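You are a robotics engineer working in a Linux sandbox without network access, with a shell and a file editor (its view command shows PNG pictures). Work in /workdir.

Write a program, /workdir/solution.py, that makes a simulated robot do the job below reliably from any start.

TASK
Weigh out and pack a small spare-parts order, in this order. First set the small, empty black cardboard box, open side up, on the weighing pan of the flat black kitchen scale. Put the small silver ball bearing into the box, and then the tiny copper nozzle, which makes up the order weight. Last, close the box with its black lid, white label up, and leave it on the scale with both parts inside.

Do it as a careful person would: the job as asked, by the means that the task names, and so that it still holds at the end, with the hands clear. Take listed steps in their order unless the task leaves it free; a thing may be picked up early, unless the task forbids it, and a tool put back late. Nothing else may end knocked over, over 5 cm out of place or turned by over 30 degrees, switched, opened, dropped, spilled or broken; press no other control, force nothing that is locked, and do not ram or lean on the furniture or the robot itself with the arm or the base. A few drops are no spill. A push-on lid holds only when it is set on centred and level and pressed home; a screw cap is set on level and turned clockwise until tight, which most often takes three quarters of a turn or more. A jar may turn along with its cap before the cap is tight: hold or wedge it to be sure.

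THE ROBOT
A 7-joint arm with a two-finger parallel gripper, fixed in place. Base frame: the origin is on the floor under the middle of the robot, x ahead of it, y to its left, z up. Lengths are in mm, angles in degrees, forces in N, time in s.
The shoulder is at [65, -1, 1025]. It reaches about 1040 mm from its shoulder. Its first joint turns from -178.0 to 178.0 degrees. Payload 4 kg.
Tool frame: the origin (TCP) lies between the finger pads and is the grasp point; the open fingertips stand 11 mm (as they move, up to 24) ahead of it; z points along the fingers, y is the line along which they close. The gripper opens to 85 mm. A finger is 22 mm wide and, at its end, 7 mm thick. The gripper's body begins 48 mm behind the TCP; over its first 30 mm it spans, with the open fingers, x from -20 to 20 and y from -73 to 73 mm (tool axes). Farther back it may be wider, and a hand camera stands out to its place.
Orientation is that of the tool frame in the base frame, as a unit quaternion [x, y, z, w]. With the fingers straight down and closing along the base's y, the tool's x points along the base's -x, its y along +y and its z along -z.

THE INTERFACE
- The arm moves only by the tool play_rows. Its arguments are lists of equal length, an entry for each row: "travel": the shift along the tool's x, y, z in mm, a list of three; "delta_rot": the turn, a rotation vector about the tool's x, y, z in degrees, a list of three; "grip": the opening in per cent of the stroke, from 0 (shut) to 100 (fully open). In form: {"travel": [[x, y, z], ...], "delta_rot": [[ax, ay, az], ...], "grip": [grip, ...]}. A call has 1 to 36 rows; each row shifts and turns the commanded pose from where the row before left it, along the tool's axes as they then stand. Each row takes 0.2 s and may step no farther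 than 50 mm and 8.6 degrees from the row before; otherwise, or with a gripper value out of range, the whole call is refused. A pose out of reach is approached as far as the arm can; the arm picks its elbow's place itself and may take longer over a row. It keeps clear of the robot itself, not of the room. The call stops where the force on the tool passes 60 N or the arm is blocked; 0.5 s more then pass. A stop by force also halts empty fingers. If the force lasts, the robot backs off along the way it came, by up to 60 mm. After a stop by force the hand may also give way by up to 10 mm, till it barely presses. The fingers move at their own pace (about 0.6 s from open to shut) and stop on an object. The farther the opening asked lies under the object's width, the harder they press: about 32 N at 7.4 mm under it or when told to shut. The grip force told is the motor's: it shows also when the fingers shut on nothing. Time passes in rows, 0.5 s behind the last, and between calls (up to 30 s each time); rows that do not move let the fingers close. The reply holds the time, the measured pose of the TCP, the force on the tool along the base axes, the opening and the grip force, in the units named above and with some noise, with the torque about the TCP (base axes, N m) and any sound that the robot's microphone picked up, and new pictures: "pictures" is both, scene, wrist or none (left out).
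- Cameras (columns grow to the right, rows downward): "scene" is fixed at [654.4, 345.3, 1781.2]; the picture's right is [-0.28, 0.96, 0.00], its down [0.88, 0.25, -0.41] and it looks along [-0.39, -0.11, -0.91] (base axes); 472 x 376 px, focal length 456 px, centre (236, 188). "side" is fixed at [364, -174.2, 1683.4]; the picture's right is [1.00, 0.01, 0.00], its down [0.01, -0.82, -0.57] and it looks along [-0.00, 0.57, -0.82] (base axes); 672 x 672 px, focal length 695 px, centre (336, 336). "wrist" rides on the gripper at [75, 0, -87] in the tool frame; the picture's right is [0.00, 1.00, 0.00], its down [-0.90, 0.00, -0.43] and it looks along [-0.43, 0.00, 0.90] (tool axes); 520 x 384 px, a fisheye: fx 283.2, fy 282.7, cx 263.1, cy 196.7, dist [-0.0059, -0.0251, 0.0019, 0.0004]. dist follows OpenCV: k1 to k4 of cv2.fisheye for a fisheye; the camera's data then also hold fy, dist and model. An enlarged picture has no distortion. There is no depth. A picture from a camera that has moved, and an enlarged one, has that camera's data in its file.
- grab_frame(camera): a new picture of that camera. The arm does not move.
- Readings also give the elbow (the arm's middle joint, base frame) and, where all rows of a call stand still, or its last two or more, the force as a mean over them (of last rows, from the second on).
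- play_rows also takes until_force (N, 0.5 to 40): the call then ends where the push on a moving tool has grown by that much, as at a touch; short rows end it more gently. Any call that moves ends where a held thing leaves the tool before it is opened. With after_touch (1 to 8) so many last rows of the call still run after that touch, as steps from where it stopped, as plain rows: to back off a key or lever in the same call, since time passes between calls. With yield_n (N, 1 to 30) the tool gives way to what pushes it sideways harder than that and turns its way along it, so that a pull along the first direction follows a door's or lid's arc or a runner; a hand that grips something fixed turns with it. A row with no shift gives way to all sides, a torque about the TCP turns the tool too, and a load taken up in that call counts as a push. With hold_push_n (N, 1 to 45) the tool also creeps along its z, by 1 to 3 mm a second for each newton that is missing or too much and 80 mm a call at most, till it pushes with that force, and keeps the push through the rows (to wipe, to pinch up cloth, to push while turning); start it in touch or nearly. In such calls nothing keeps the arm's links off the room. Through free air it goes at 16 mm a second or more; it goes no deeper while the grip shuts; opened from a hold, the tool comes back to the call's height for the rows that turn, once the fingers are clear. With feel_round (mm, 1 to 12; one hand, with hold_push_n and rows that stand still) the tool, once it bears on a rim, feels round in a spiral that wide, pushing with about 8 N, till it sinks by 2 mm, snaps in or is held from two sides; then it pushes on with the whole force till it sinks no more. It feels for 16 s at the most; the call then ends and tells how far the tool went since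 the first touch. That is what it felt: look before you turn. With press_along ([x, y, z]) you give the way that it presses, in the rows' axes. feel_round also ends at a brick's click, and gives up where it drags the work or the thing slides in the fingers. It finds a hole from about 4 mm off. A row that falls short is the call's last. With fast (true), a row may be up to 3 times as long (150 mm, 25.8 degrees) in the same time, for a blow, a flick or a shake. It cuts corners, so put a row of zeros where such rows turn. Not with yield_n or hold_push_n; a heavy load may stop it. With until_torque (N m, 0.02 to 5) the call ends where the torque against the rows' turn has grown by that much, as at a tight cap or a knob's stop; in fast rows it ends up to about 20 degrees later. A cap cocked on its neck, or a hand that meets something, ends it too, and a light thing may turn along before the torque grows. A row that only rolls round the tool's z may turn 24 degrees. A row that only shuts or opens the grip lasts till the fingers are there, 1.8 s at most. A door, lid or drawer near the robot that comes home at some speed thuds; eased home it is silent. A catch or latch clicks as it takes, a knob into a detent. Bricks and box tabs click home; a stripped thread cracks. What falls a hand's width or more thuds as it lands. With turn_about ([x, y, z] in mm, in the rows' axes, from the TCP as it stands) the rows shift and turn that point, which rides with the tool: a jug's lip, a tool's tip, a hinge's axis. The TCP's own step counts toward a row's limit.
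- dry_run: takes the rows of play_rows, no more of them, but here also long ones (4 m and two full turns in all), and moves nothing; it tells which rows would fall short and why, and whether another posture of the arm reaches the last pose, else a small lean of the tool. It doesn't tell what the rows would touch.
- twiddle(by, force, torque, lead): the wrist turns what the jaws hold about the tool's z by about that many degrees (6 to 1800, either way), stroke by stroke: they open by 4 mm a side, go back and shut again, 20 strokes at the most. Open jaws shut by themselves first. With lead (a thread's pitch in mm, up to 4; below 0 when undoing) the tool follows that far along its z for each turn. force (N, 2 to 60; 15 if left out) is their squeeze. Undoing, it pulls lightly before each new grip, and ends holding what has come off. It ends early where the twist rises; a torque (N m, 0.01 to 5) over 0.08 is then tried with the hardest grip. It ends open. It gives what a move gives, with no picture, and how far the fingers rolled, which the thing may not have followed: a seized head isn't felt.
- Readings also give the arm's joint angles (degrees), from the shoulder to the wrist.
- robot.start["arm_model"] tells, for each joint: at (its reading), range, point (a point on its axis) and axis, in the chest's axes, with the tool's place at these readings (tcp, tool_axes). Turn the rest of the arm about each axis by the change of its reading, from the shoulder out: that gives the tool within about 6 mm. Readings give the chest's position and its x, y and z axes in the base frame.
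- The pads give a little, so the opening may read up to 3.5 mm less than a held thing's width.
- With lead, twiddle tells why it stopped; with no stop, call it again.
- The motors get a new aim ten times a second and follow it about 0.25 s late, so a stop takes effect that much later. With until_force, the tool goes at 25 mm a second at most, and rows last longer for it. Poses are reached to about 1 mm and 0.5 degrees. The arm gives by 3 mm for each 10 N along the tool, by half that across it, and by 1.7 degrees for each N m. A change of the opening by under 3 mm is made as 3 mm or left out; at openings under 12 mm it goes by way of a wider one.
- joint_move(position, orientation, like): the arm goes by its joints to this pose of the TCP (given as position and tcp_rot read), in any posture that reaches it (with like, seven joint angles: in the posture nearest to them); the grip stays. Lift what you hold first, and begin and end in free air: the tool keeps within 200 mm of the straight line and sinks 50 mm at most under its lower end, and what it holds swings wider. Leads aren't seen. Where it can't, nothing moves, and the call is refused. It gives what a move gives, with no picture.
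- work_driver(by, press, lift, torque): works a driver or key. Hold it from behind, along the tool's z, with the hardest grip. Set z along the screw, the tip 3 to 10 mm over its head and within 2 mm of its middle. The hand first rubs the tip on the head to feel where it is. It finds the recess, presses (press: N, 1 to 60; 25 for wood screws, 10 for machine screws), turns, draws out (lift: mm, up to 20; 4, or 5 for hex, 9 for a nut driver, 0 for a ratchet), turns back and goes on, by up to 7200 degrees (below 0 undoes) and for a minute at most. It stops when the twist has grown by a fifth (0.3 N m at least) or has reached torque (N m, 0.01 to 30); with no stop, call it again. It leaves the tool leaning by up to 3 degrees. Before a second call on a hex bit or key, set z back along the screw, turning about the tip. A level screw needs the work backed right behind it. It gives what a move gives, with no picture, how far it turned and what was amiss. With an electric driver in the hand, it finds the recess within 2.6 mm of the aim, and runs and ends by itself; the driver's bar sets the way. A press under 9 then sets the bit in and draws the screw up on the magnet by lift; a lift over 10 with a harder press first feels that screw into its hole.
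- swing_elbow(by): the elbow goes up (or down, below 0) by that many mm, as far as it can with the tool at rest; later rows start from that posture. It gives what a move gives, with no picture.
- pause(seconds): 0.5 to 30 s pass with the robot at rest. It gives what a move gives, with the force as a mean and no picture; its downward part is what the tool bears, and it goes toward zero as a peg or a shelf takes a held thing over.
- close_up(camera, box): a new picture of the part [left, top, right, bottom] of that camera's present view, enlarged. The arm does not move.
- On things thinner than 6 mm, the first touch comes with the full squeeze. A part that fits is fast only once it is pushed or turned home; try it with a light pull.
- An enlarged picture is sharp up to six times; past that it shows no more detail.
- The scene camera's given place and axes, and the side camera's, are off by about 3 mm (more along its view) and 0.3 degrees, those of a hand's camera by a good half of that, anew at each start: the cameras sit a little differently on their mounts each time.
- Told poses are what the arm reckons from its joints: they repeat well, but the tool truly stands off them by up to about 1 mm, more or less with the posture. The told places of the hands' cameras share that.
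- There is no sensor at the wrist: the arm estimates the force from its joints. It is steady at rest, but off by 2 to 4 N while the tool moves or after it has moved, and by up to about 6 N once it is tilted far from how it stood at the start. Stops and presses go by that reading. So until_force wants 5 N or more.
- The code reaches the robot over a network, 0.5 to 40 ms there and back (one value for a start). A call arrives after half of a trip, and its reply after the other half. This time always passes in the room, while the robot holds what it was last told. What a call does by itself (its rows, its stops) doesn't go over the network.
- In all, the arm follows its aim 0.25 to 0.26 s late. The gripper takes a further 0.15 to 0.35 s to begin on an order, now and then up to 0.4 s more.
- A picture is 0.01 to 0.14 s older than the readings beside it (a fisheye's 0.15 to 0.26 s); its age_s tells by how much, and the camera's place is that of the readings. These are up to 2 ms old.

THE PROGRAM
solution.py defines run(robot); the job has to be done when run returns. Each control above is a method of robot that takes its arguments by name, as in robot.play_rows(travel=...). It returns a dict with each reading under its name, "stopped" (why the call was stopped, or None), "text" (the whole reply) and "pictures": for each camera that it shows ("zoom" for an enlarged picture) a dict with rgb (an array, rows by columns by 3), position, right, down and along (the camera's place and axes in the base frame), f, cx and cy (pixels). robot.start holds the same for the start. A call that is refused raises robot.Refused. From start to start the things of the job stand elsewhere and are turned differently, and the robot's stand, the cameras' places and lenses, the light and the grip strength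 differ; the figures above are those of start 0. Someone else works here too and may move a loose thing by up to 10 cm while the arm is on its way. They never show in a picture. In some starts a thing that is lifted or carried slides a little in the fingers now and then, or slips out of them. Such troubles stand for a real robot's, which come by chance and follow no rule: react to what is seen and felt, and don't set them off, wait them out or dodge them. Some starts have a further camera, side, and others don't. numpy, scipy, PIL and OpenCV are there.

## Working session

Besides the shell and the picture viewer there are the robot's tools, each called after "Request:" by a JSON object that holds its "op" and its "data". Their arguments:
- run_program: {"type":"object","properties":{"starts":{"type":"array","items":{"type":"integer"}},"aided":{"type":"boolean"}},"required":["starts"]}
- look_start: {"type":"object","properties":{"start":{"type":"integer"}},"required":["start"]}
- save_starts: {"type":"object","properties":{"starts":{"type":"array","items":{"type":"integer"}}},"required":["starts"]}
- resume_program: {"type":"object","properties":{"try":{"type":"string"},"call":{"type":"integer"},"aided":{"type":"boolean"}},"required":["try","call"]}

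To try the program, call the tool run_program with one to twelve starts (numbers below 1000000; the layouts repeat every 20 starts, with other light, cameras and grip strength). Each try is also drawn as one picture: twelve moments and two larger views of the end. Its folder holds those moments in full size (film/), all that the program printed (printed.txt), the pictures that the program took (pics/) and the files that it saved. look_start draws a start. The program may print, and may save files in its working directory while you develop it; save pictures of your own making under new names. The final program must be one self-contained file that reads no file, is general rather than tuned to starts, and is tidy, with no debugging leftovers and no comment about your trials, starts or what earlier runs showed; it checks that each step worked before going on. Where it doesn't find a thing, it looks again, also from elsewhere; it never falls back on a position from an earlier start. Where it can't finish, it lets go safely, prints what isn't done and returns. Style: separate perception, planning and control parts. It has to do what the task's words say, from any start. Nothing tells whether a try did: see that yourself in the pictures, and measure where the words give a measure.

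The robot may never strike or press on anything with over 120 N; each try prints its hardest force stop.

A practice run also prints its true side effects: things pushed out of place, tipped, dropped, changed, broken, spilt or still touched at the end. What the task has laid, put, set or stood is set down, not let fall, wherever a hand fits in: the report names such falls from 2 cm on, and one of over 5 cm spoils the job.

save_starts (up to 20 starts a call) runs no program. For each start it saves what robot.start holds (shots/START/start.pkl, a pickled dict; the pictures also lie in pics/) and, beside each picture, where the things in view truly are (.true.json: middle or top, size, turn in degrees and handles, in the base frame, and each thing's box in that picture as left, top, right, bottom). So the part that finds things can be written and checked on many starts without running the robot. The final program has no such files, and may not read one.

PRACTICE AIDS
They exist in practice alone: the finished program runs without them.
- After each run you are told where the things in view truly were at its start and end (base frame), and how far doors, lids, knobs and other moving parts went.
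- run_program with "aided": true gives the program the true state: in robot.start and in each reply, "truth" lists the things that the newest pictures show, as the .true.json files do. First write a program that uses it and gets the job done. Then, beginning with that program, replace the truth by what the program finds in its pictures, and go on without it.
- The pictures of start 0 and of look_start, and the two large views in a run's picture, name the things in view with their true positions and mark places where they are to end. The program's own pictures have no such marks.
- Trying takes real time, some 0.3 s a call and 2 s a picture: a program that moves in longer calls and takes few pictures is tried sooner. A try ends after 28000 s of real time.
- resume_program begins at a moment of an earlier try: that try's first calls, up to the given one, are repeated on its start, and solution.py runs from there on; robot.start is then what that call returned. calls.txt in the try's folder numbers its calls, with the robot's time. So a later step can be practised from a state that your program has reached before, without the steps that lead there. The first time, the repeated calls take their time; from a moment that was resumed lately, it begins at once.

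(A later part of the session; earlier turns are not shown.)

```bash
cd /workdir; wc -l src/*; cat dev/build.sh; cat src/g_job.py
```

```text
  108 src/a_geom.py
  110 src/b_view.py
  219 src/c_find.py
  199 src/d_scene.py
  234 src/e_plan.py
  120 src/f_arm.py
  380 src/g_job.py
 1370 total
#!/bin/bash
cd /workdir; cat src/*.py > solution.py; [ "$1" = t ] && cat dev/trace.py >> solution.py; [ -n "$2" ] && cat $2 >> solution.py; python3 -m py_compile solution.py && wc -l solution.py


# ----------------------------------------------------------------------------- the job

# A thing in the hand: how it is held, and where it was taken from.
Held = namedtuple("Held", "kind grip origin")


@contextmanager
def reported(when):
    """Prints a setback instead of passing it on."""
    try:
        yield
    except Setback as setback:
        print(f"{when}: {setback}.")


class Job:
    """Looks at how far the order has come, does the next step, and looks again."""

    MOST_STEPS = 16

    def __init__(self, robot):
        self.arm, self.mount, self.scene = Arm(robot), MOUNT, Scene()
        self.map = Map(self.scene)
        self.overview = []          # the latest views of the whole bench
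        self.places = {}            # where each thing was last seen or let go
        self.failed_grips, self.slides_left = [], 3
        self.held, self.lid_taken = None, False
        self.left = "the box is not on the scale"

    def do(self):
        for _ in range(self.MOST_STEPS):
            try:
                step = self.next_step()
                if step is None:
                    return self.arm.move(look_pose(self.scene.box.p, LOOK_HEIGHT + 60))
                step()
            except Setback as setback:
                print(f"Trying again: {setback}.")
                self.let_go()
        raise GiveUp("too many setbacks")

    # Looking.

    def look(self, point=None, radius=None):
        return View(self.arm.picture(point, radius), self.arm.pose, self.mount)

    def look_down(self, point, radius=150, height=LOOK_HEIGHT):
        self.arm.asked = FULL_OPENING
        if self.arm.wound_up:
            self.go_high(point)
        self.arm.move(look_pose(point, height))
        return self.look(point, radius)

    def go_high(self, point):
        """Takes the hand over a point at a height where the arm can safely change its posture."""
        if self.arm.pose.p[2] < high_pose(point).p[2] - 60:
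            self.arm.move(high_pose(self.arm.pose.p))
        self.arm.unwind(high_pose(point))

    def survey(self, azimuths):
        """Pictures of the bench from above, each with the tool's pose."""
        shots = []
        self.arm.asked = FULL_OPENING
        for point in survey_points(azimuths):
            if self.arm.wound_up or not shots:
                self.go_high(point)
            else:
                with reported("While looking round"):
                    self.arm.move(high_pose(point), 48)
            shots.append((self.arm.picture(), self.arm.pose))
        return shots

    def get_bearings(self):
        """Calibrates the camera, finds the scale, and measures the bench: last by the lid's sharp label."""
        scene = self.scene
        for azimuths in (USUAL_AZIMUTHS, ALL_AZIMUTHS):
            shots = self.survey(azimuths)
            self.mount = calibrate_mount([picture for picture, _ in shots])
            self.overview = [View(picture, tool, self.mount) for picture, tool in shots]
            scene.bench = measure_bench(self.overview)
            for view in self.overview:
                self.map.take_in(view)
            if any(scene.find_scale(view, view.middle(scene.bench.z), 220) for view in self.overview[::-1]):
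                return scene.learn_height(self.locate(THE_LID)[0])
        raise GiveUp("the scale was not found")

    def locate_scale(self, view=None):
        """Updates the scale's pose, from the given view if that shows it."""
        near = self.scene.scale.p
        if not (view and self.scene.find_scale(view, near, 110)):
            view = self.look_down(near, 230, 380)
            self.map.take_in(view)
            if not self.scene.find_scale(view, near, 130):
                self.get_bearings()

    def likely_places(self, kind):
        """Places to look for a thing: where it was, on the scale, and wherever a survey shows one."""
        if kind.name in self.places:
            yield self.places[kind.name]
        for azimuths in (None, USUAL_AZIMUTHS, ALL_AZIMUTHS):
            if azimuths:
                self.overview = [View(*shot, self.mount) for shot in self.survey(azimuths)]
            elif kind.name in self.places:
                continue
            found = [self.scene.glimpse(kind, view) for view in self.overview]
            for one in distinct(filter(None, found), 60, 3):
                yield one.pose.p
            yield self.scene.pan.p

    def locate(self, kind):
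        """A thing's exact pose, and a wide view from straight above it."""
        for place in self.likely_places(kind):
            for _ in range(4):
                view = self.look_down(place * [1, 1, 0] + self.scene.bench.z * UP)
                rough = (self.scene.find(kind, view, place, 16, True)
                         or self.scene.find(kind, view, place, 120, True))
                if rough is None:
                    break
                place, aside = rough.pose.p, apart(rough.pose.p, place)
                exact = aside < 25 and self.scene.find(kind, self.look(place, 50), place, 12)
                if exact:
                    self.places[kind.name] = exact.pose.p
                    return exact.pose, view
        raise GiveUp(f"the {kind.name} was not found")

    def next_step(self):
        """Checks the state of the order and returns the step that is due, or None when it is done."""
        scene = self.scene
        if scene.scale is None:
            return self.get_bearings
        lid = self.lid_taken and self.lid_on_box()
        if lid:
            return None if is_closed(lid, scene.box) else self.close_box
        scene.box, view = self.locate(THE_BOX)
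        if apart(scene.box.p, scene.pan.p) < 120:
            self.map.take_in(view)
            self.locate_scale(view)
        if not scene.is_on_pan(scene.box):
            self.left = "the box is not on the scale's pan"
            return self.set_box
        scene.inside = scene.contents(self.look(scene.box.p, 50))
        for kind in (THE_BEARING, THE_NOZZLE):
            if kind.name not in scene.inside or scene.is_on_bearing(scene.inside[kind.name]):
                self.left = f"the {kind.name} is not in the box, and the box is open"
                return lambda: self.put_in(kind)
        self.left = "the box is not closed"
        return self.close_box

    def lid_on_box(self):
        """The lid's pose if it lies on the box, well or badly."""
        box = self.scene.box
        lid = self.scene.find(THE_LID, self.look_down(box.p, 65, 170), box.p, 35)
        if lid is None or lid.pose.p[2] < box.p[2] + 2:
            return None
        self.places[THE_LID.name] = lid.pose.p
        return lid.pose

    # Handling.

    def size_up(self, kind):
        """The frame in which a thing is to be gripped, and whether the thing is on its side."""
        scene = self.scene
        pose, view = self.locate(kind)
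        self.map.take_in(view)
        if kind is THE_BEARING:
            return (upright_frame(pose), True) if pose.tilt > 25 else (level(*pose.p), False)
        if kind is not THE_NOZZLE:
            return pose, False
        if scene.is_on_bearing(pose):
            pose = Pose(view.slid(pose.p, scene.box.p[2] + FLOOR + BEARING[2]), pose.R)
        return pose, is_lying(self.look(pose.p, 50), scene.bench, pose)

    def pick(self, kind, goals=()):
        """Takes a thing, making sure up to the last moment that it hasn't been moved."""
        arm, scene = self.arm, self.scene
        pose, lying = self.size_up(kind)
        on_edge = lying and kind is THE_BEARING
        obstacles = self.map.obstacles(kind, pose)
        grip = plan_grip(kind, pose, obstacles, scene.height_at(pose.p), goals, lying, self.failed_grips)
        if grip is None:
            raise GiveUp(f"the {kind.name} is out of reach")
        arm.asked = grip.opening
        arm.move((pose @ grip.tool).shifted(HOVER * UP))
        if not on_edge:
            pose = self.recheck(kind, pose, 6)
        if kind is THE_BOX or kind is THE_LID:
            self.make_room(kind, pose, grip, obstacles)
        self.failed_grips.append(pose @ grip.tool)
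        arm.settle((pose @ grip.tool).shifted(20 * UP))
        if arm.feel(pose @ grip.tool, 9, 4) and arm.off_by(pose @ grip.tool) > 4:
            raise Setback(f"the fingers met something on the way to the {kind.name}")
        if not on_edge:
            pose = self.recheck(kind, pose, 4)
            scene.learn_height(pose)
            arm.settle(pose @ grip.tool)
        if not arm.grip(grip.width - kind.squeeze):
            arm.jaws(grip.opening)
            raise Setback(f"the fingers missed the {kind.name}")
        self.failed_grips.pop()
        self.held = Held(kind, grip, pose)
        if on_edge:
            raise Setback("the bearing stands on edge and is first laid flat")

    def recheck(self, kind, pose, tolerance):
        """The pose of a thing as seen from where the hand is now."""
        view = self.look(pose.p + kind.size[2] / 2 * UP, kind.size[0] / 2 + 20)
        now = self.scene.confirm(kind, view, pose)
        if now is None or apart(now.p, pose.p) > tolerance:
            raise Setback(f"the {kind.name} has moved")
        return level(*now.p) if kind is THE_BEARING else now

    def make_room(self, kind, pose, grip, obstacles):
        """Where the fingers don't fit round the box or lid, rests them on it, shut, and slides it clear."""
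        arm, tool = self.arm, pose @ grip.tool
        failures = sum(apart(tool.p, old.p) < 25 for old in self.failed_grips)
        on_bench = pose.tilt < 5 and pose.p[2] < self.scene.bench.z + 6
        if on_bench and self.slides_left and (failures > 1 or is_hemmed_in(tool, grip.opening, obstacles)):
            self.slides_left -= 1
            arm.jaws(0)
            arm.settle(tool.shifted((kind.size[2] + 8) * UP))
            arm.feel(tool.shifted(-8 * UP))
            start = arm.aim.shifted(-3 * UP)
            arm.follow([start] + path(start, start.shifted(plan_slide(kind, pose, grip, self.map)), 5))
            raise Setback(f"the {kind.name} had to be slid clear first")

    def carry(self, goal):
        """Lifts the held thing to the height of a goal and takes it there, round what is in the way."""
        arm, (kind, grip, origin) = self.arm, self.held
        thing = arm.aim @ grip.tool.inverse()
        lift = max(0.0, goal.p[2] - thing(outline(kind.size, 0))[:, 2].min())
        start = thing.p + lift * UP
        arm.rise(lift, 15)
        if apart(start, goal.p) > 80:
            via = plan_detour(start, goal.p, self.map, self.map.hazards(kind, origin))
            arm.move(leaned_into_reach(arm.aim.shifted(via - start), via), 28)
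        arm.move(leaned_into_reach(goal @ grip.tool, goal.p), 28)

    def set_down(self, pose):
        """Lowers the held thing until it touches at about this pose, lets go and rises."""
        arm, grip = self.arm, self.held.grip
        tool = leaned_into_reach(pose @ grip.tool, pose.p)
        arm.move(tool.shifted(9 * UP), 15)
        if not arm.feel(tool.shifted(-10 * UP)):
            raise Setback(f"there is nothing under the {self.held.kind.name}")
        arm.move(arm.aim.shifted(0.7 * UP))
        self.release(12)

    def release(self, spare):
        """Opens the jaws to so much more than the held thing's width, and rises."""
        opening = max(self.held.grip.width, self.arm.reply["width"]) + spare
        self.arm.jaws(opening)
        self.places[self.held.kind.name], self.held = self.arm.pose([0, 0, fingertip(opening)]), None
        self.arm.rise(HOVER)

    def put_aside(self):
        """Sets the held thing down on a free place on the bench."""
        kind, grip, origin = self.held
        place = self.map.free_place(kind, origin)
        pose = handiest([level(*place, yaw) for yaw in range(0, 360, 30)], grip)
        self.carry(pose.shifted((SCALE[2] + CARRY) * UP))
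        self.set_down(pose)

    def let_go(self):
        """Puts aside what is still in the hand, and takes the open hand clear of the things."""
        with reported("While putting it aside"):
            if self.held and self.arm.gripping:
                return self.put_aside()
        with reported("While taking the hand clear"):
            if self.held:
                self.release(6)
            else:
                self.arm.rise(HOVER)

    def bring_to_box(self, plan):
        """Carries the held thing to just short of the box, from where the camera sees into that.

        plan gives the tool's pose at the box. Returns whether the box is seen there, on the pan.
        """
        scene = self.scene
        for _ in range(3):
            before, tool = scene.box, plan()
            short = before.p - 65 * direction(lean_and_heading(tool)[1]) + CARRY * UP
            self.carry(Pose(short, tool.R @ self.held.grip.tool.R.T))
            view = self.look(before.p + BOX[2] / 2 * UP, 60)
            box = scene.confirm(THE_BOX, view, before, 30)
            if box is None or not scene.is_on_pan(box):
                break
            scene.box = box
            scene.inside = scene.contents(view)
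            if apart(box.p, before.p) < 3:
                return True
        return False

    # The steps.

    def set_box(self):
        self.pick(THE_BOX, both_ways(self.scene.pan.shifted(12 * UP)))
        goal = handiest(both_ways(self.scene.pan), self.held.grip)
        self.carry(goal.shifted((CARRY if self.held.origin.p[2] > goal.p[2] - 5 else 12) * UP))
        if not self.scene.scale_is_in_place(self.look(goal.p + 30 * direction(self.arm.pose.yaw), 130)):
            self.put_aside()
            return self.locate_scale()
        self.set_down(goal)

    def put_in(self, kind):
        def plan():
            others = [pose for name, pose in scene.inside.items() if name != kind.name]
            return plan_drop(kind, self.held.grip, scene.box, others)

        arm, scene = self.arm, self.scene
        self.pick(kind)
        if not self.bring_to_box(plan):
            raise Setback("the box has moved")
        tool = plan()
        arm.move(leaned_into_reach(tool.shifted((CARRY - 6) * UP), tool.p), 25)
        arm.settle(tool.shifted(14 * UP))
        box = fit_box(self.look(scene.box.p + BOX[2] / 2 * UP, 45), scene.box)
        if box.score < 0.5 or apart(box.pose.p, scene.box.p) > 3:
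            raise Setback("the box has moved")
        if arm.feel(tool) and arm.pose.p[2] > tool.p[2] + 8:
            raise Setback(f"the {kind.name} met something over the box")
        self.release(3)

    def close_box(self):
        def plan():
            return handiest(both_ways(scene.box.shifted(CARRY * UP)), self.held.grip) @ self.held.grip.tool

        arm, scene, self.lid_taken = self.arm, self.scene, True
        self.pick(THE_LID, both_ways(scene.box.shifted(CARRY * UP)))
        if not self.bring_to_box(plan):
            raise Setback("the box has moved")
        self.hook_lid()
        if not self.press_lid():
            if self.bring_to_box(plan):
                raise Setback("the lid didn't go on")
            arm.move(leaned_into_reach(plan(), scene.box.p))    # the box has come along, wedged in the lid
            self.press_lid()
        arm.move(arm.aim.shifted(0.7 * UP))
        self.release(12)

    def hook_lid(self):
        """Gets the lid's walls over the rim of the box, provided that both parts are in that."""
        arm, box = self.arm, self.scene.box
        if len(self.scene.inside) < 2:
            raise Setback("a part is missing from the box")
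        self.measure_lid()
        arm.move(plan_closing(box, self.held.grip)[0].shifted(3 * UP), 25)
        self.measure_lid()
        above, hooking, _ = plan_closing(box, self.held.grip)
        arm.settle(above)
        arm.follow(hooking)

    def press_lid(self):
        """Presses the lid down; returns whether it has gone home."""
        home = plan_closing(self.scene.box, self.held.grip)[2]
        self.arm.feel(home.shifted(-12 * UP), 12, 1)
        return is_closed(self.measure_lid(), self.scene.box)

    def measure_lid(self):
        """Measures how the lid sits in the fingers, which squash it a little; returns its pose."""
        grip = self.held.grip
        guess = self.arm.pose @ grip.tool.inverse()
        across = abs(grip.tool.R[:, 1]).round()
        lid = fit_lid(self.look(guess.p + LID[2] / 2 * UP, 48), guess, 0.03 * across)
        if lid.score < THE_LID.trust:
            raise Setback("the lid has shifted in the fingers")
        self.held = self.held._replace(grip=grip._replace(tool=lid.pose.inverse() @ self.arm.pose))
        return lid.pose


def run(robot):
    job = Job(robot)
    try:
        job.do()
        print("Done: the box stands closed on the scale with the bearing and the nozzle in it.")
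    except GiveUp as reason:
        job.let_go()
        print(f"Not done: {job.left} ({reason}).")
```

```bash
cd /workdir; cat src/e_plan.py src/f_arm.py
```

```text
# ----------------------------------------------------------------------------- planning

SHOULDER, HAND_LENGTH = np.array([60.0, 0.0, 1025.0]), 309.5
REACH, EASY_REACH, MOST_ROLL = 724.0, 712.0, 140.0      # from shoulder to wrist; of the last joint
LOOK_HEIGHT, HOVER = 260.0, 42.0
CARRY = 24.0        # a carried thing's height over the pan: just above the box, so that a slip does no harm
USUAL_AZIMUTHS, ALL_AZIMUTHS = (10, 35, 60), (-40, -15, 10, 35, 60, 85)

# A grip is the tool's pose in the thing's frame, the thing's width, and the opening on the way to it.
Grip = namedtuple("Grip", "tool width opening")


def azimuth(point):
    return np.degrees(np.arctan2(point[1] - SHOULDER[1], point[0] - SHOULDER[0]))


def hand_frame(heading, lean=0.0):
    """Fingers down and camera towards the heading; a lean swings the fingertips that way too."""
    return turn(heading * UP) @ np.diag([1.0, -1.0, -1.0]) @ turn([0, lean, 0])


def lean_and_heading(tool):
    """Splits an orientation into a turn about a level axis and a heading near the arm's own."""
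    axis = np.cross(-UP, tool.R[:, 2])
    sine = max(np.linalg.norm(axis), 1e-9)
    lean = axis / sine * np.degrees(np.arctan2(sine, -tool.R[2, 2]))
    return lean, nearest(Pose(R=turn(-lean) @ tool.R).yaw, azimuth(tool.p))


def roll(tool):
    return abs(lean_and_heading(tool)[1] - azimuth(tool.p))


def reachable(tool, reach=REACH):
    return np.linalg.norm(tool([0, 0, -HAND_LENGTH]) - SHOULDER) < reach and roll(tool) < MOST_ROLL


def path(start, end, step):
    """Poses along a straight line; the hand turns the way that keeps its last joint in range."""
    (lean0, heading0), (lean1, heading1) = lean_and_heading(start), lean_and_heading(end)
    swing = abs(heading1 - heading0) + np.linalg.norm(lean1 - lean0)
    count = int(np.ceil(max(np.linalg.norm(end.p - start.p) / step, swing / 8, 1)))
    return [Pose(start.p + (end.p - start.p) * t,
                 turn(lean0 + (lean1 - lean0) * t) @ hand_frame(heading0 + (heading1 - heading0) * t))
            for t in np.arange(1, count + 1) / count]


def leaned_into_reach(tool, pivot):
    """The pose, leaned outwards about a point as little as is needed to reach it."""
    for lean in range(0, 45, 2):
        leaned = Pose(pivot, turn(lean * direction(azimuth(pivot) - 90))) @ tool.shifted(-pivot)
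        if reachable(leaned):
            break
    return leaned


def look_pose(point, height):
    """The camera looks straight down from a height over the point, or from as near as it gets."""
    R = hand_frame(azimuth(point), CAMERA_PITCH)
    tool = Pose(point + height * UP - R @ CAMERA_PLACE, R)
    while not reachable(tool, EASY_REACH) and apart(tool.p, SHOULDER) > 400:
        tool = tool.shifted(-5 * direction(azimuth(point)))
    return tool


def high_pose(point):
    """Looks down on a point from well above the shoulder, clear of all that stands on the bench."""
    return look_pose(np.array([point[0], point[1], SHOULDER[2]]), 265)


def survey_points(azimuths):
    """Places over which the camera sees the bench in front of the robot."""
    rings = [(400, 560)[::(-1) ** i] for i in range(len(azimuths))]
    return [SHOULDER + radius * direction(angle) for angle, radii in zip(azimuths, rings) for radius in radii]


def crowding(points, obstacles, margin):
    """How far, on average, points come nearer than a margin to the columns under the obstacles."""
    if not len(obstacles):
        return 0.0
    offset = points[:, None] - obstacles
    offset[..., 2] = offset[..., 2].clip(0)
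    return np.mean(np.clip(margin - np.linalg.norm(offset, axis=2).min(1), 0, None))


def finger_points(opening):
    return [(x * FINGER_WIDTH / 2, side * (opening / 2 + out), fingertip(opening) - back)
            for x in (-1, 0, 1) for side in (-1, 1) for out, back in FINGER_PROFILE]


def is_hemmed_in(tool, opening, obstacles):
    """Whether a finger would come down on something tall, or right beside it."""
    return crowding(tool(finger_points(opening)), obstacles[obstacles[:, 2] > tool.p[2] + 20], 8) > 0


def hand_crowding(tool, opening, obstacles):
    body = [(x, y, -48) for x in (-30, 30) for y in (-73, 0, 73)] + [(100, y, -70) for y in (-25, 25)]
    return (50 * crowding(tool(finger_points(opening)), obstacles, 7) + 3 * crowding(tool(body), obstacles, 12)
            + 60 * is_hemmed_in(tool, opening, obstacles))


def upright_frame(bearing):
    """A level frame under a leaning bearing, with y along its level diameter."""
    middle, normal = bearing(BEARING[2] / 2 * UP), bearing.R[:, 2]
    depth = BEARING[0] / 2 * np.hypot(normal[0], normal[1]) + BEARING[2] / 2 * abs(normal[2])
    return level(*(middle - depth * UP), np.degrees(np.arctan2(normal[1], normal[0])))


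def leanings(kind, heading, width, shift, lying):
    """One way to take a thing, with the hand leaning ever more; the pads stay upright.

    The small parts are held towards the pads' edge: the nozzle where the camera sees it,
    and either of them, the more the flatter it lies, towards the corner that dips when the hand leans.
    """
    for lean in range(0, 46, 3):
        along = {THE_NOZZLE.name: 5 - lean / (1 if lying else 3), THE_BEARING.name: -lean / 3}.get(kind.name, 0)
        along, R = np.clip(along + shift, -7, 7), hand_frame(heading, lean)
        height = kind.clear[lying] + (FINGER_WIDTH / 2 - 3 + along) * np.sin(np.radians(lean))
        yield Grip(Pose(height * UP - R @ [along, 0, fingertip(width)], R), width, width + 12), lean


def plan_grip(kind, pose, obstacles, floor, goals, lying, failed):
    """The cheapest grip that the arm reaches, here and with the thing at one of the goals.

    failed lists tool poses from which a grip has come to nothing; these are not repeated.
    """
    def feasible(grip):
        tool = pose @ grip.tool
        return (reachable(tool, EASY_REACH) and reachable(tool.shifted(HOVER * UP))
                and (not goals or any(reachable(goal @ grip.tool) for goal in goals)))

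    def cost(grip):
        tool = pose @ grip.tool
        repeats = sum(apart(tool.p, old.p) < 4 and abs(nearest(tool.yaw - old.yaw, 0, 180)) < 25 for old in failed)
        return 0.05 * roll(tool) + 60 * repeats + hand_crowding(tool, grip.opening, obstacles)

    obstacles = obstacles[obstacles[:, 2] > floor + 3]
    boxy = kind is THE_BOX or kind is THE_LID
    options = []
    for heading in range(0, 360, 90 if boxy else 15):
        askew = (boxy or lying) and heading % 180 != 0
        for shift in (0, -6, 6):
            ways = leanings(kind, heading, kind.size[0 if askew else 1], shift, lying)
            grip, lean = next((way for way in ways if feasible(way[0])), (None, 0))
            if grip:
                effort = lean + 0.05 * lean ** 2 + abs(shift) + askew * (25 if boxy else 80)
                narrow = grip._replace(opening=grip.width + 5)
                options += [(effort + cost(grip), grip), (effort + 30 + cost(narrow), narrow)]
    if not options:
        return None
    best = min(options, key=lambda option: option[0])[1]
    tips = (pose @ best.tool)(outline([FINGER_WIDTH - 6, best.width + 2 * FINGER_END], fingertip(best.width)))
    lowest = floor + min(kind.clear[lying], 1.0)
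    return best._replace(tool=best.tool.shifted(max(0.0, lowest - tips[:, 2].min()) * UP))


def plan_slide(kind, pose, grip, chart):
    """The short shift over the bench that gives a thing and the hand round it the most room."""
    room, obstacles = chart.room(kind, pose), chart.obstacles(kind, pose)

    def cost(shift):
        moved = pose.shifted(shift)
        sides, tool = moved([a for a, _, _ in pieces(outline(kind.size, 0), 0)]), moved @ grip.tool
        return (30 * (20 - chart.at(room, sides)).clip(0).mean() + hand_crowding(tool, grip.opening + 10, obstacles)
                + 0.3 * apart(moved.p, SHOULDER) + 1000 * (not reachable(tool)))
    return min((40 * direction(angle) for angle in range(0, 360, 15)), key=cost)


def plan_detour(start, end, chart, hazards):
    """The point by way of which a thing is best carried from start to end."""
    across = np.cross(UP, end - start) / max(apart(start, end), 1.0)
    vias = np.array([start + (end - start) * along + across * aside
                     for along in (0.3, 0.5, 0.1, 0.7) for aside in np.arange(-180, 181, 15)])
    t, cost = np.linspace(0, 1, 40)[:, None, None], 0
    for point in (start, end):
        hazard = chart.at(hazards, point + (vias - point) * t).mean(0)
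        cost = cost + np.linalg.norm(vias - point, axis=1) * (1 + hazard)
    return vias[np.argmin(cost.round())]


def handiest(poses, grip):
    """Of several poses for a held thing, the one that suits the arm best."""
    return min(poses, key=lambda pose: 1000 * (not reachable(pose @ grip.tool)) + roll(pose @ grip.tool))


def both_ways(pose):
    return [pose, pose @ level(0, 0, 0, 180)]


def plan_drop(kind, grip, box, others):
    """The tool's pose that holds a part just over the box's floor, fingers and part clear of all else."""
    inner, radius = BOX[:2] / 2 - WALL, kind.size[0] / 2
    along = grip.tool.inverse()(kind.size[2] / 2 * UP)[0]
    fingers = np.array([FINGER_WIDTH / 2, (grip.width + 3) / 2 + FINGER_END])
    places = np.dstack(np.mgrid[-20:20.1:0.5, -14:14.1:0.5]).reshape(-1, 2)
    inward = box.inverse()(SHOULDER)[:2]
    best, most = None, -np.inf
    for heading in range(0, 360, 90):
        tcps = places - along * direction(heading)[:2]
        room = np.minimum((inner - abs(tcps) - fingers[::-1 if heading % 180 else 1]).min(1),
                          (inner - abs(places) - radius).min(1))
        for other in others:
            distance = np.linalg.norm(places - box.inverse()(other.p)[:2], axis=1)
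            room = np.minimum(room, distance - radius - BEARING[0] / 2)
        aside = np.linalg.norm(places, axis=1) + 0.1 * places[:, 0] * np.sign(inward[0])
        merit = np.minimum(room, 4.0) if others else np.minimum(room, 2.5) + 0.05 * aside
        tips = box([*tcps[np.argmax(merit)], 10.0])
        tool = Pose(tips + fingertip(grip.width) * UP, hand_frame(box.yaw + heading))
        if roll(tool) < MOST_ROLL and merit.max() - roll(tool) / 1000 > most:
            best, most = leaned_into_reach(tool, tips), merit.max() - roll(tool) / 1000
    return best


def plan_closing(box, grip):
    """Tool poses that hook one inner corner of the tilted lid over the rim and then level it.

    The hooked corner draws the box into line, so that the far walls come down outside it.
    Returns the pose above the box, the poses of the hooking, and the pose with the lid home.
    """
    box = min(both_ways(box), key=lambda pose: abs(nearest(pose.yaw - azimuth(pose.p), 0)))
    way_round = box.inverse() @ handiest(both_ways(box.shifted(20 * UP)), grip)
    rim_corner = BOX * [-0.5, -0.5, 1]
    lid_corner = (LID - 2 * LID_WALL) * [-0.5, -0.5, 0]

    def tool(inwards, height, tilt):
        corner = Pose(rim_corner + [inwards, inwards, height], turn(np.array([10.0, -8.0, 0]) * tilt))
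        return box @ corner @ Pose(-lid_corner, way_round.R) @ grip.tool

    hooking = [tool(-2.5, height, 1) for height in np.linspace(6, -3.5, 5)[1:]]
    hooking += [tool(inwards, -3.5, 1) for inwards in np.linspace(-2.5, 1, 5)[1:]]
    hooking += [tool(1 + 2 * t, -3.5 - t, 1 - t) for t in np.linspace(0, 1, 11)[1:]]
    return tool(-2.5, 6, 1), hooking, tool(3, LID_WALL - LID[2], 0)


# ----------------------------------------------------------------------------- control

class Setback(Exception):
    """A step didn't go as planned; the job looks again and goes on from what it sees."""


class GiveUp(Exception):
    """The job can't be finished."""


class Arm:
    """Moves the hand to poses in the base frame and takes pictures with its camera."""

    def __init__(self, robot):
        self.robot, self.reply = robot, robot.start
        self.aim, self.asked, self.gripping = self.pose, FULL_OPENING, False
        self.lens = robot.start["pictures"]["wrist"]

    @property
    def pose(self):
        return Pose(self.reply["position"], Rotation.from_quat(self.reply["tcp_rot"]).as_matrix())

    @property
    def holds(self):
        return self.reply["gripper_force"] > 4 and self.reply["width"] > self.asked + 1.5

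    @property
    def wound_up(self):
        """Whether the upper arm has twisted so far that the arm may run out of room."""
        return abs(self.reply["joint angles"][2]) > 52

    def off_by(self, pose):
        """The distance from a pose, with a degree counted as a millimetre."""
        return max(np.linalg.norm(self.pose.p - pose.p), np.linalg.norm(turn_of(self.pose.R.T @ pose.R)))

    def call(self, control, **arguments):
        try:
            return getattr(self.robot, control)(**arguments)
        except self.robot.Refused as refusal:
            raise Setback(f"the robot refused ({refusal})") from refusal

    def follow(self, poses, until_force=None):
        """Runs through poses; returns whether a touch ended the move."""
        options = {"until_force": until_force} if until_force else {}
        for first in range(0, len(poses), 36):
            part = poses[first:first + 36]
            rows = [a.inverse() @ b for a, b in zip([self.aim] + part, part)]
            self.reply = self.call(
                "play_rows", travel=[row.p.tolist() for row in rows],
                delta_rot=[turn_of(row.R).tolist() for row in rows],
                grip=[100 * self.asked / FULL_OPENING] * len(rows), **options)
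            stopped, short = self.reply["stopped"], not until_force and self.off_by(part[-1]) > 8
            self.aim = self.pose if stopped or short else part[-1]
            if self.gripping and not self.holds:
                self.gripping = False
                raise Setback("the thing slipped out of the fingers")
            if stopped and until_force:
                return True
            if stopped or short:
                raise Setback(stopped or "the arm fell short")
        return False

    def move(self, pose, step=40.0):
        """Goes straight to a pose through free air and comes to rest there."""
        self.follow(path(self.aim, pose, step) + [pose])
        if self.off_by(pose) > 2:
            self.aim = self.pose

    def settle(self, pose):
        """Goes to a nearby pose and takes out what the joints fall short by."""
        self.move(pose, 20)
        for _ in range(2):
            if self.off_by(pose) > 0.7:
                self.aim = self.pose
                self.move(pose)

    def feel(self, pose, force=7.0, step=1.5):
        """Goes slowly towards a pose; returns whether it touched something, and then barely presses."""
        stopped = self.follow(path(self.aim, pose, step), force)
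        held_back = not stopped and self.off_by(pose) > 3.5
        if held_back:
            self.follow([self.pose])
        return stopped or held_back

    def rise(self, by, step=20.0):
        above = self.aim.shifted(by * UP)
        self.move(leaned_into_reach(above, above([0, 0, fingertip(self.asked)])), step)

    def jaws(self, opening):
        self.asked, self.gripping = opening, False
        self.follow([self.aim])

    def grip(self, opening):
        """Closes the jaws; returns whether there is something between them."""
        self.jaws(opening)
        self.gripping = self.holds
        return self.gripping

    def unwind(self, pose):
        """Goes to a pose by the joints, into a posture with the elbow up and room to turn."""
        with suppress(Setback):
            self.reply = self.call(
                "joint_move", position=pose.p.tolist(), orientation=Rotation.from_matrix(pose.R).as_quat().tolist(),
                like=[azimuth(pose.p), 10, 0, 80, 0, 70, 0])
            self.aim = self.pose
        self.move(pose)

    def picture(self, point=None, radius=None):
        """An enlarged picture of the ground round a point, or of most of what the camera sees."""
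        box = [123, 20, 403, 270]
        if point is not None:
            ray = (self.pose @ MOUNT).inverse()(point)
            aside = max(np.hypot(ray[0], ray[1]), 1e-6)
            middle = ray[:2] / aside * np.arctan2(aside, ray[2]) * self.lens["f"] + [self.lens["cx"], self.lens["cy"]]
            half = self.lens["f"] * np.arctan(radius / np.linalg.norm(ray))
            limit = np.array(self.lens["rgb"].shape[1::-1])
            box = [int(v) for v in (*np.clip(middle - half, 0, limit - 30), *np.clip(middle + half, 30, limit))]
        return self.call("close_up", camera="wrist", box=box)["pictures"]["zoom"]
```

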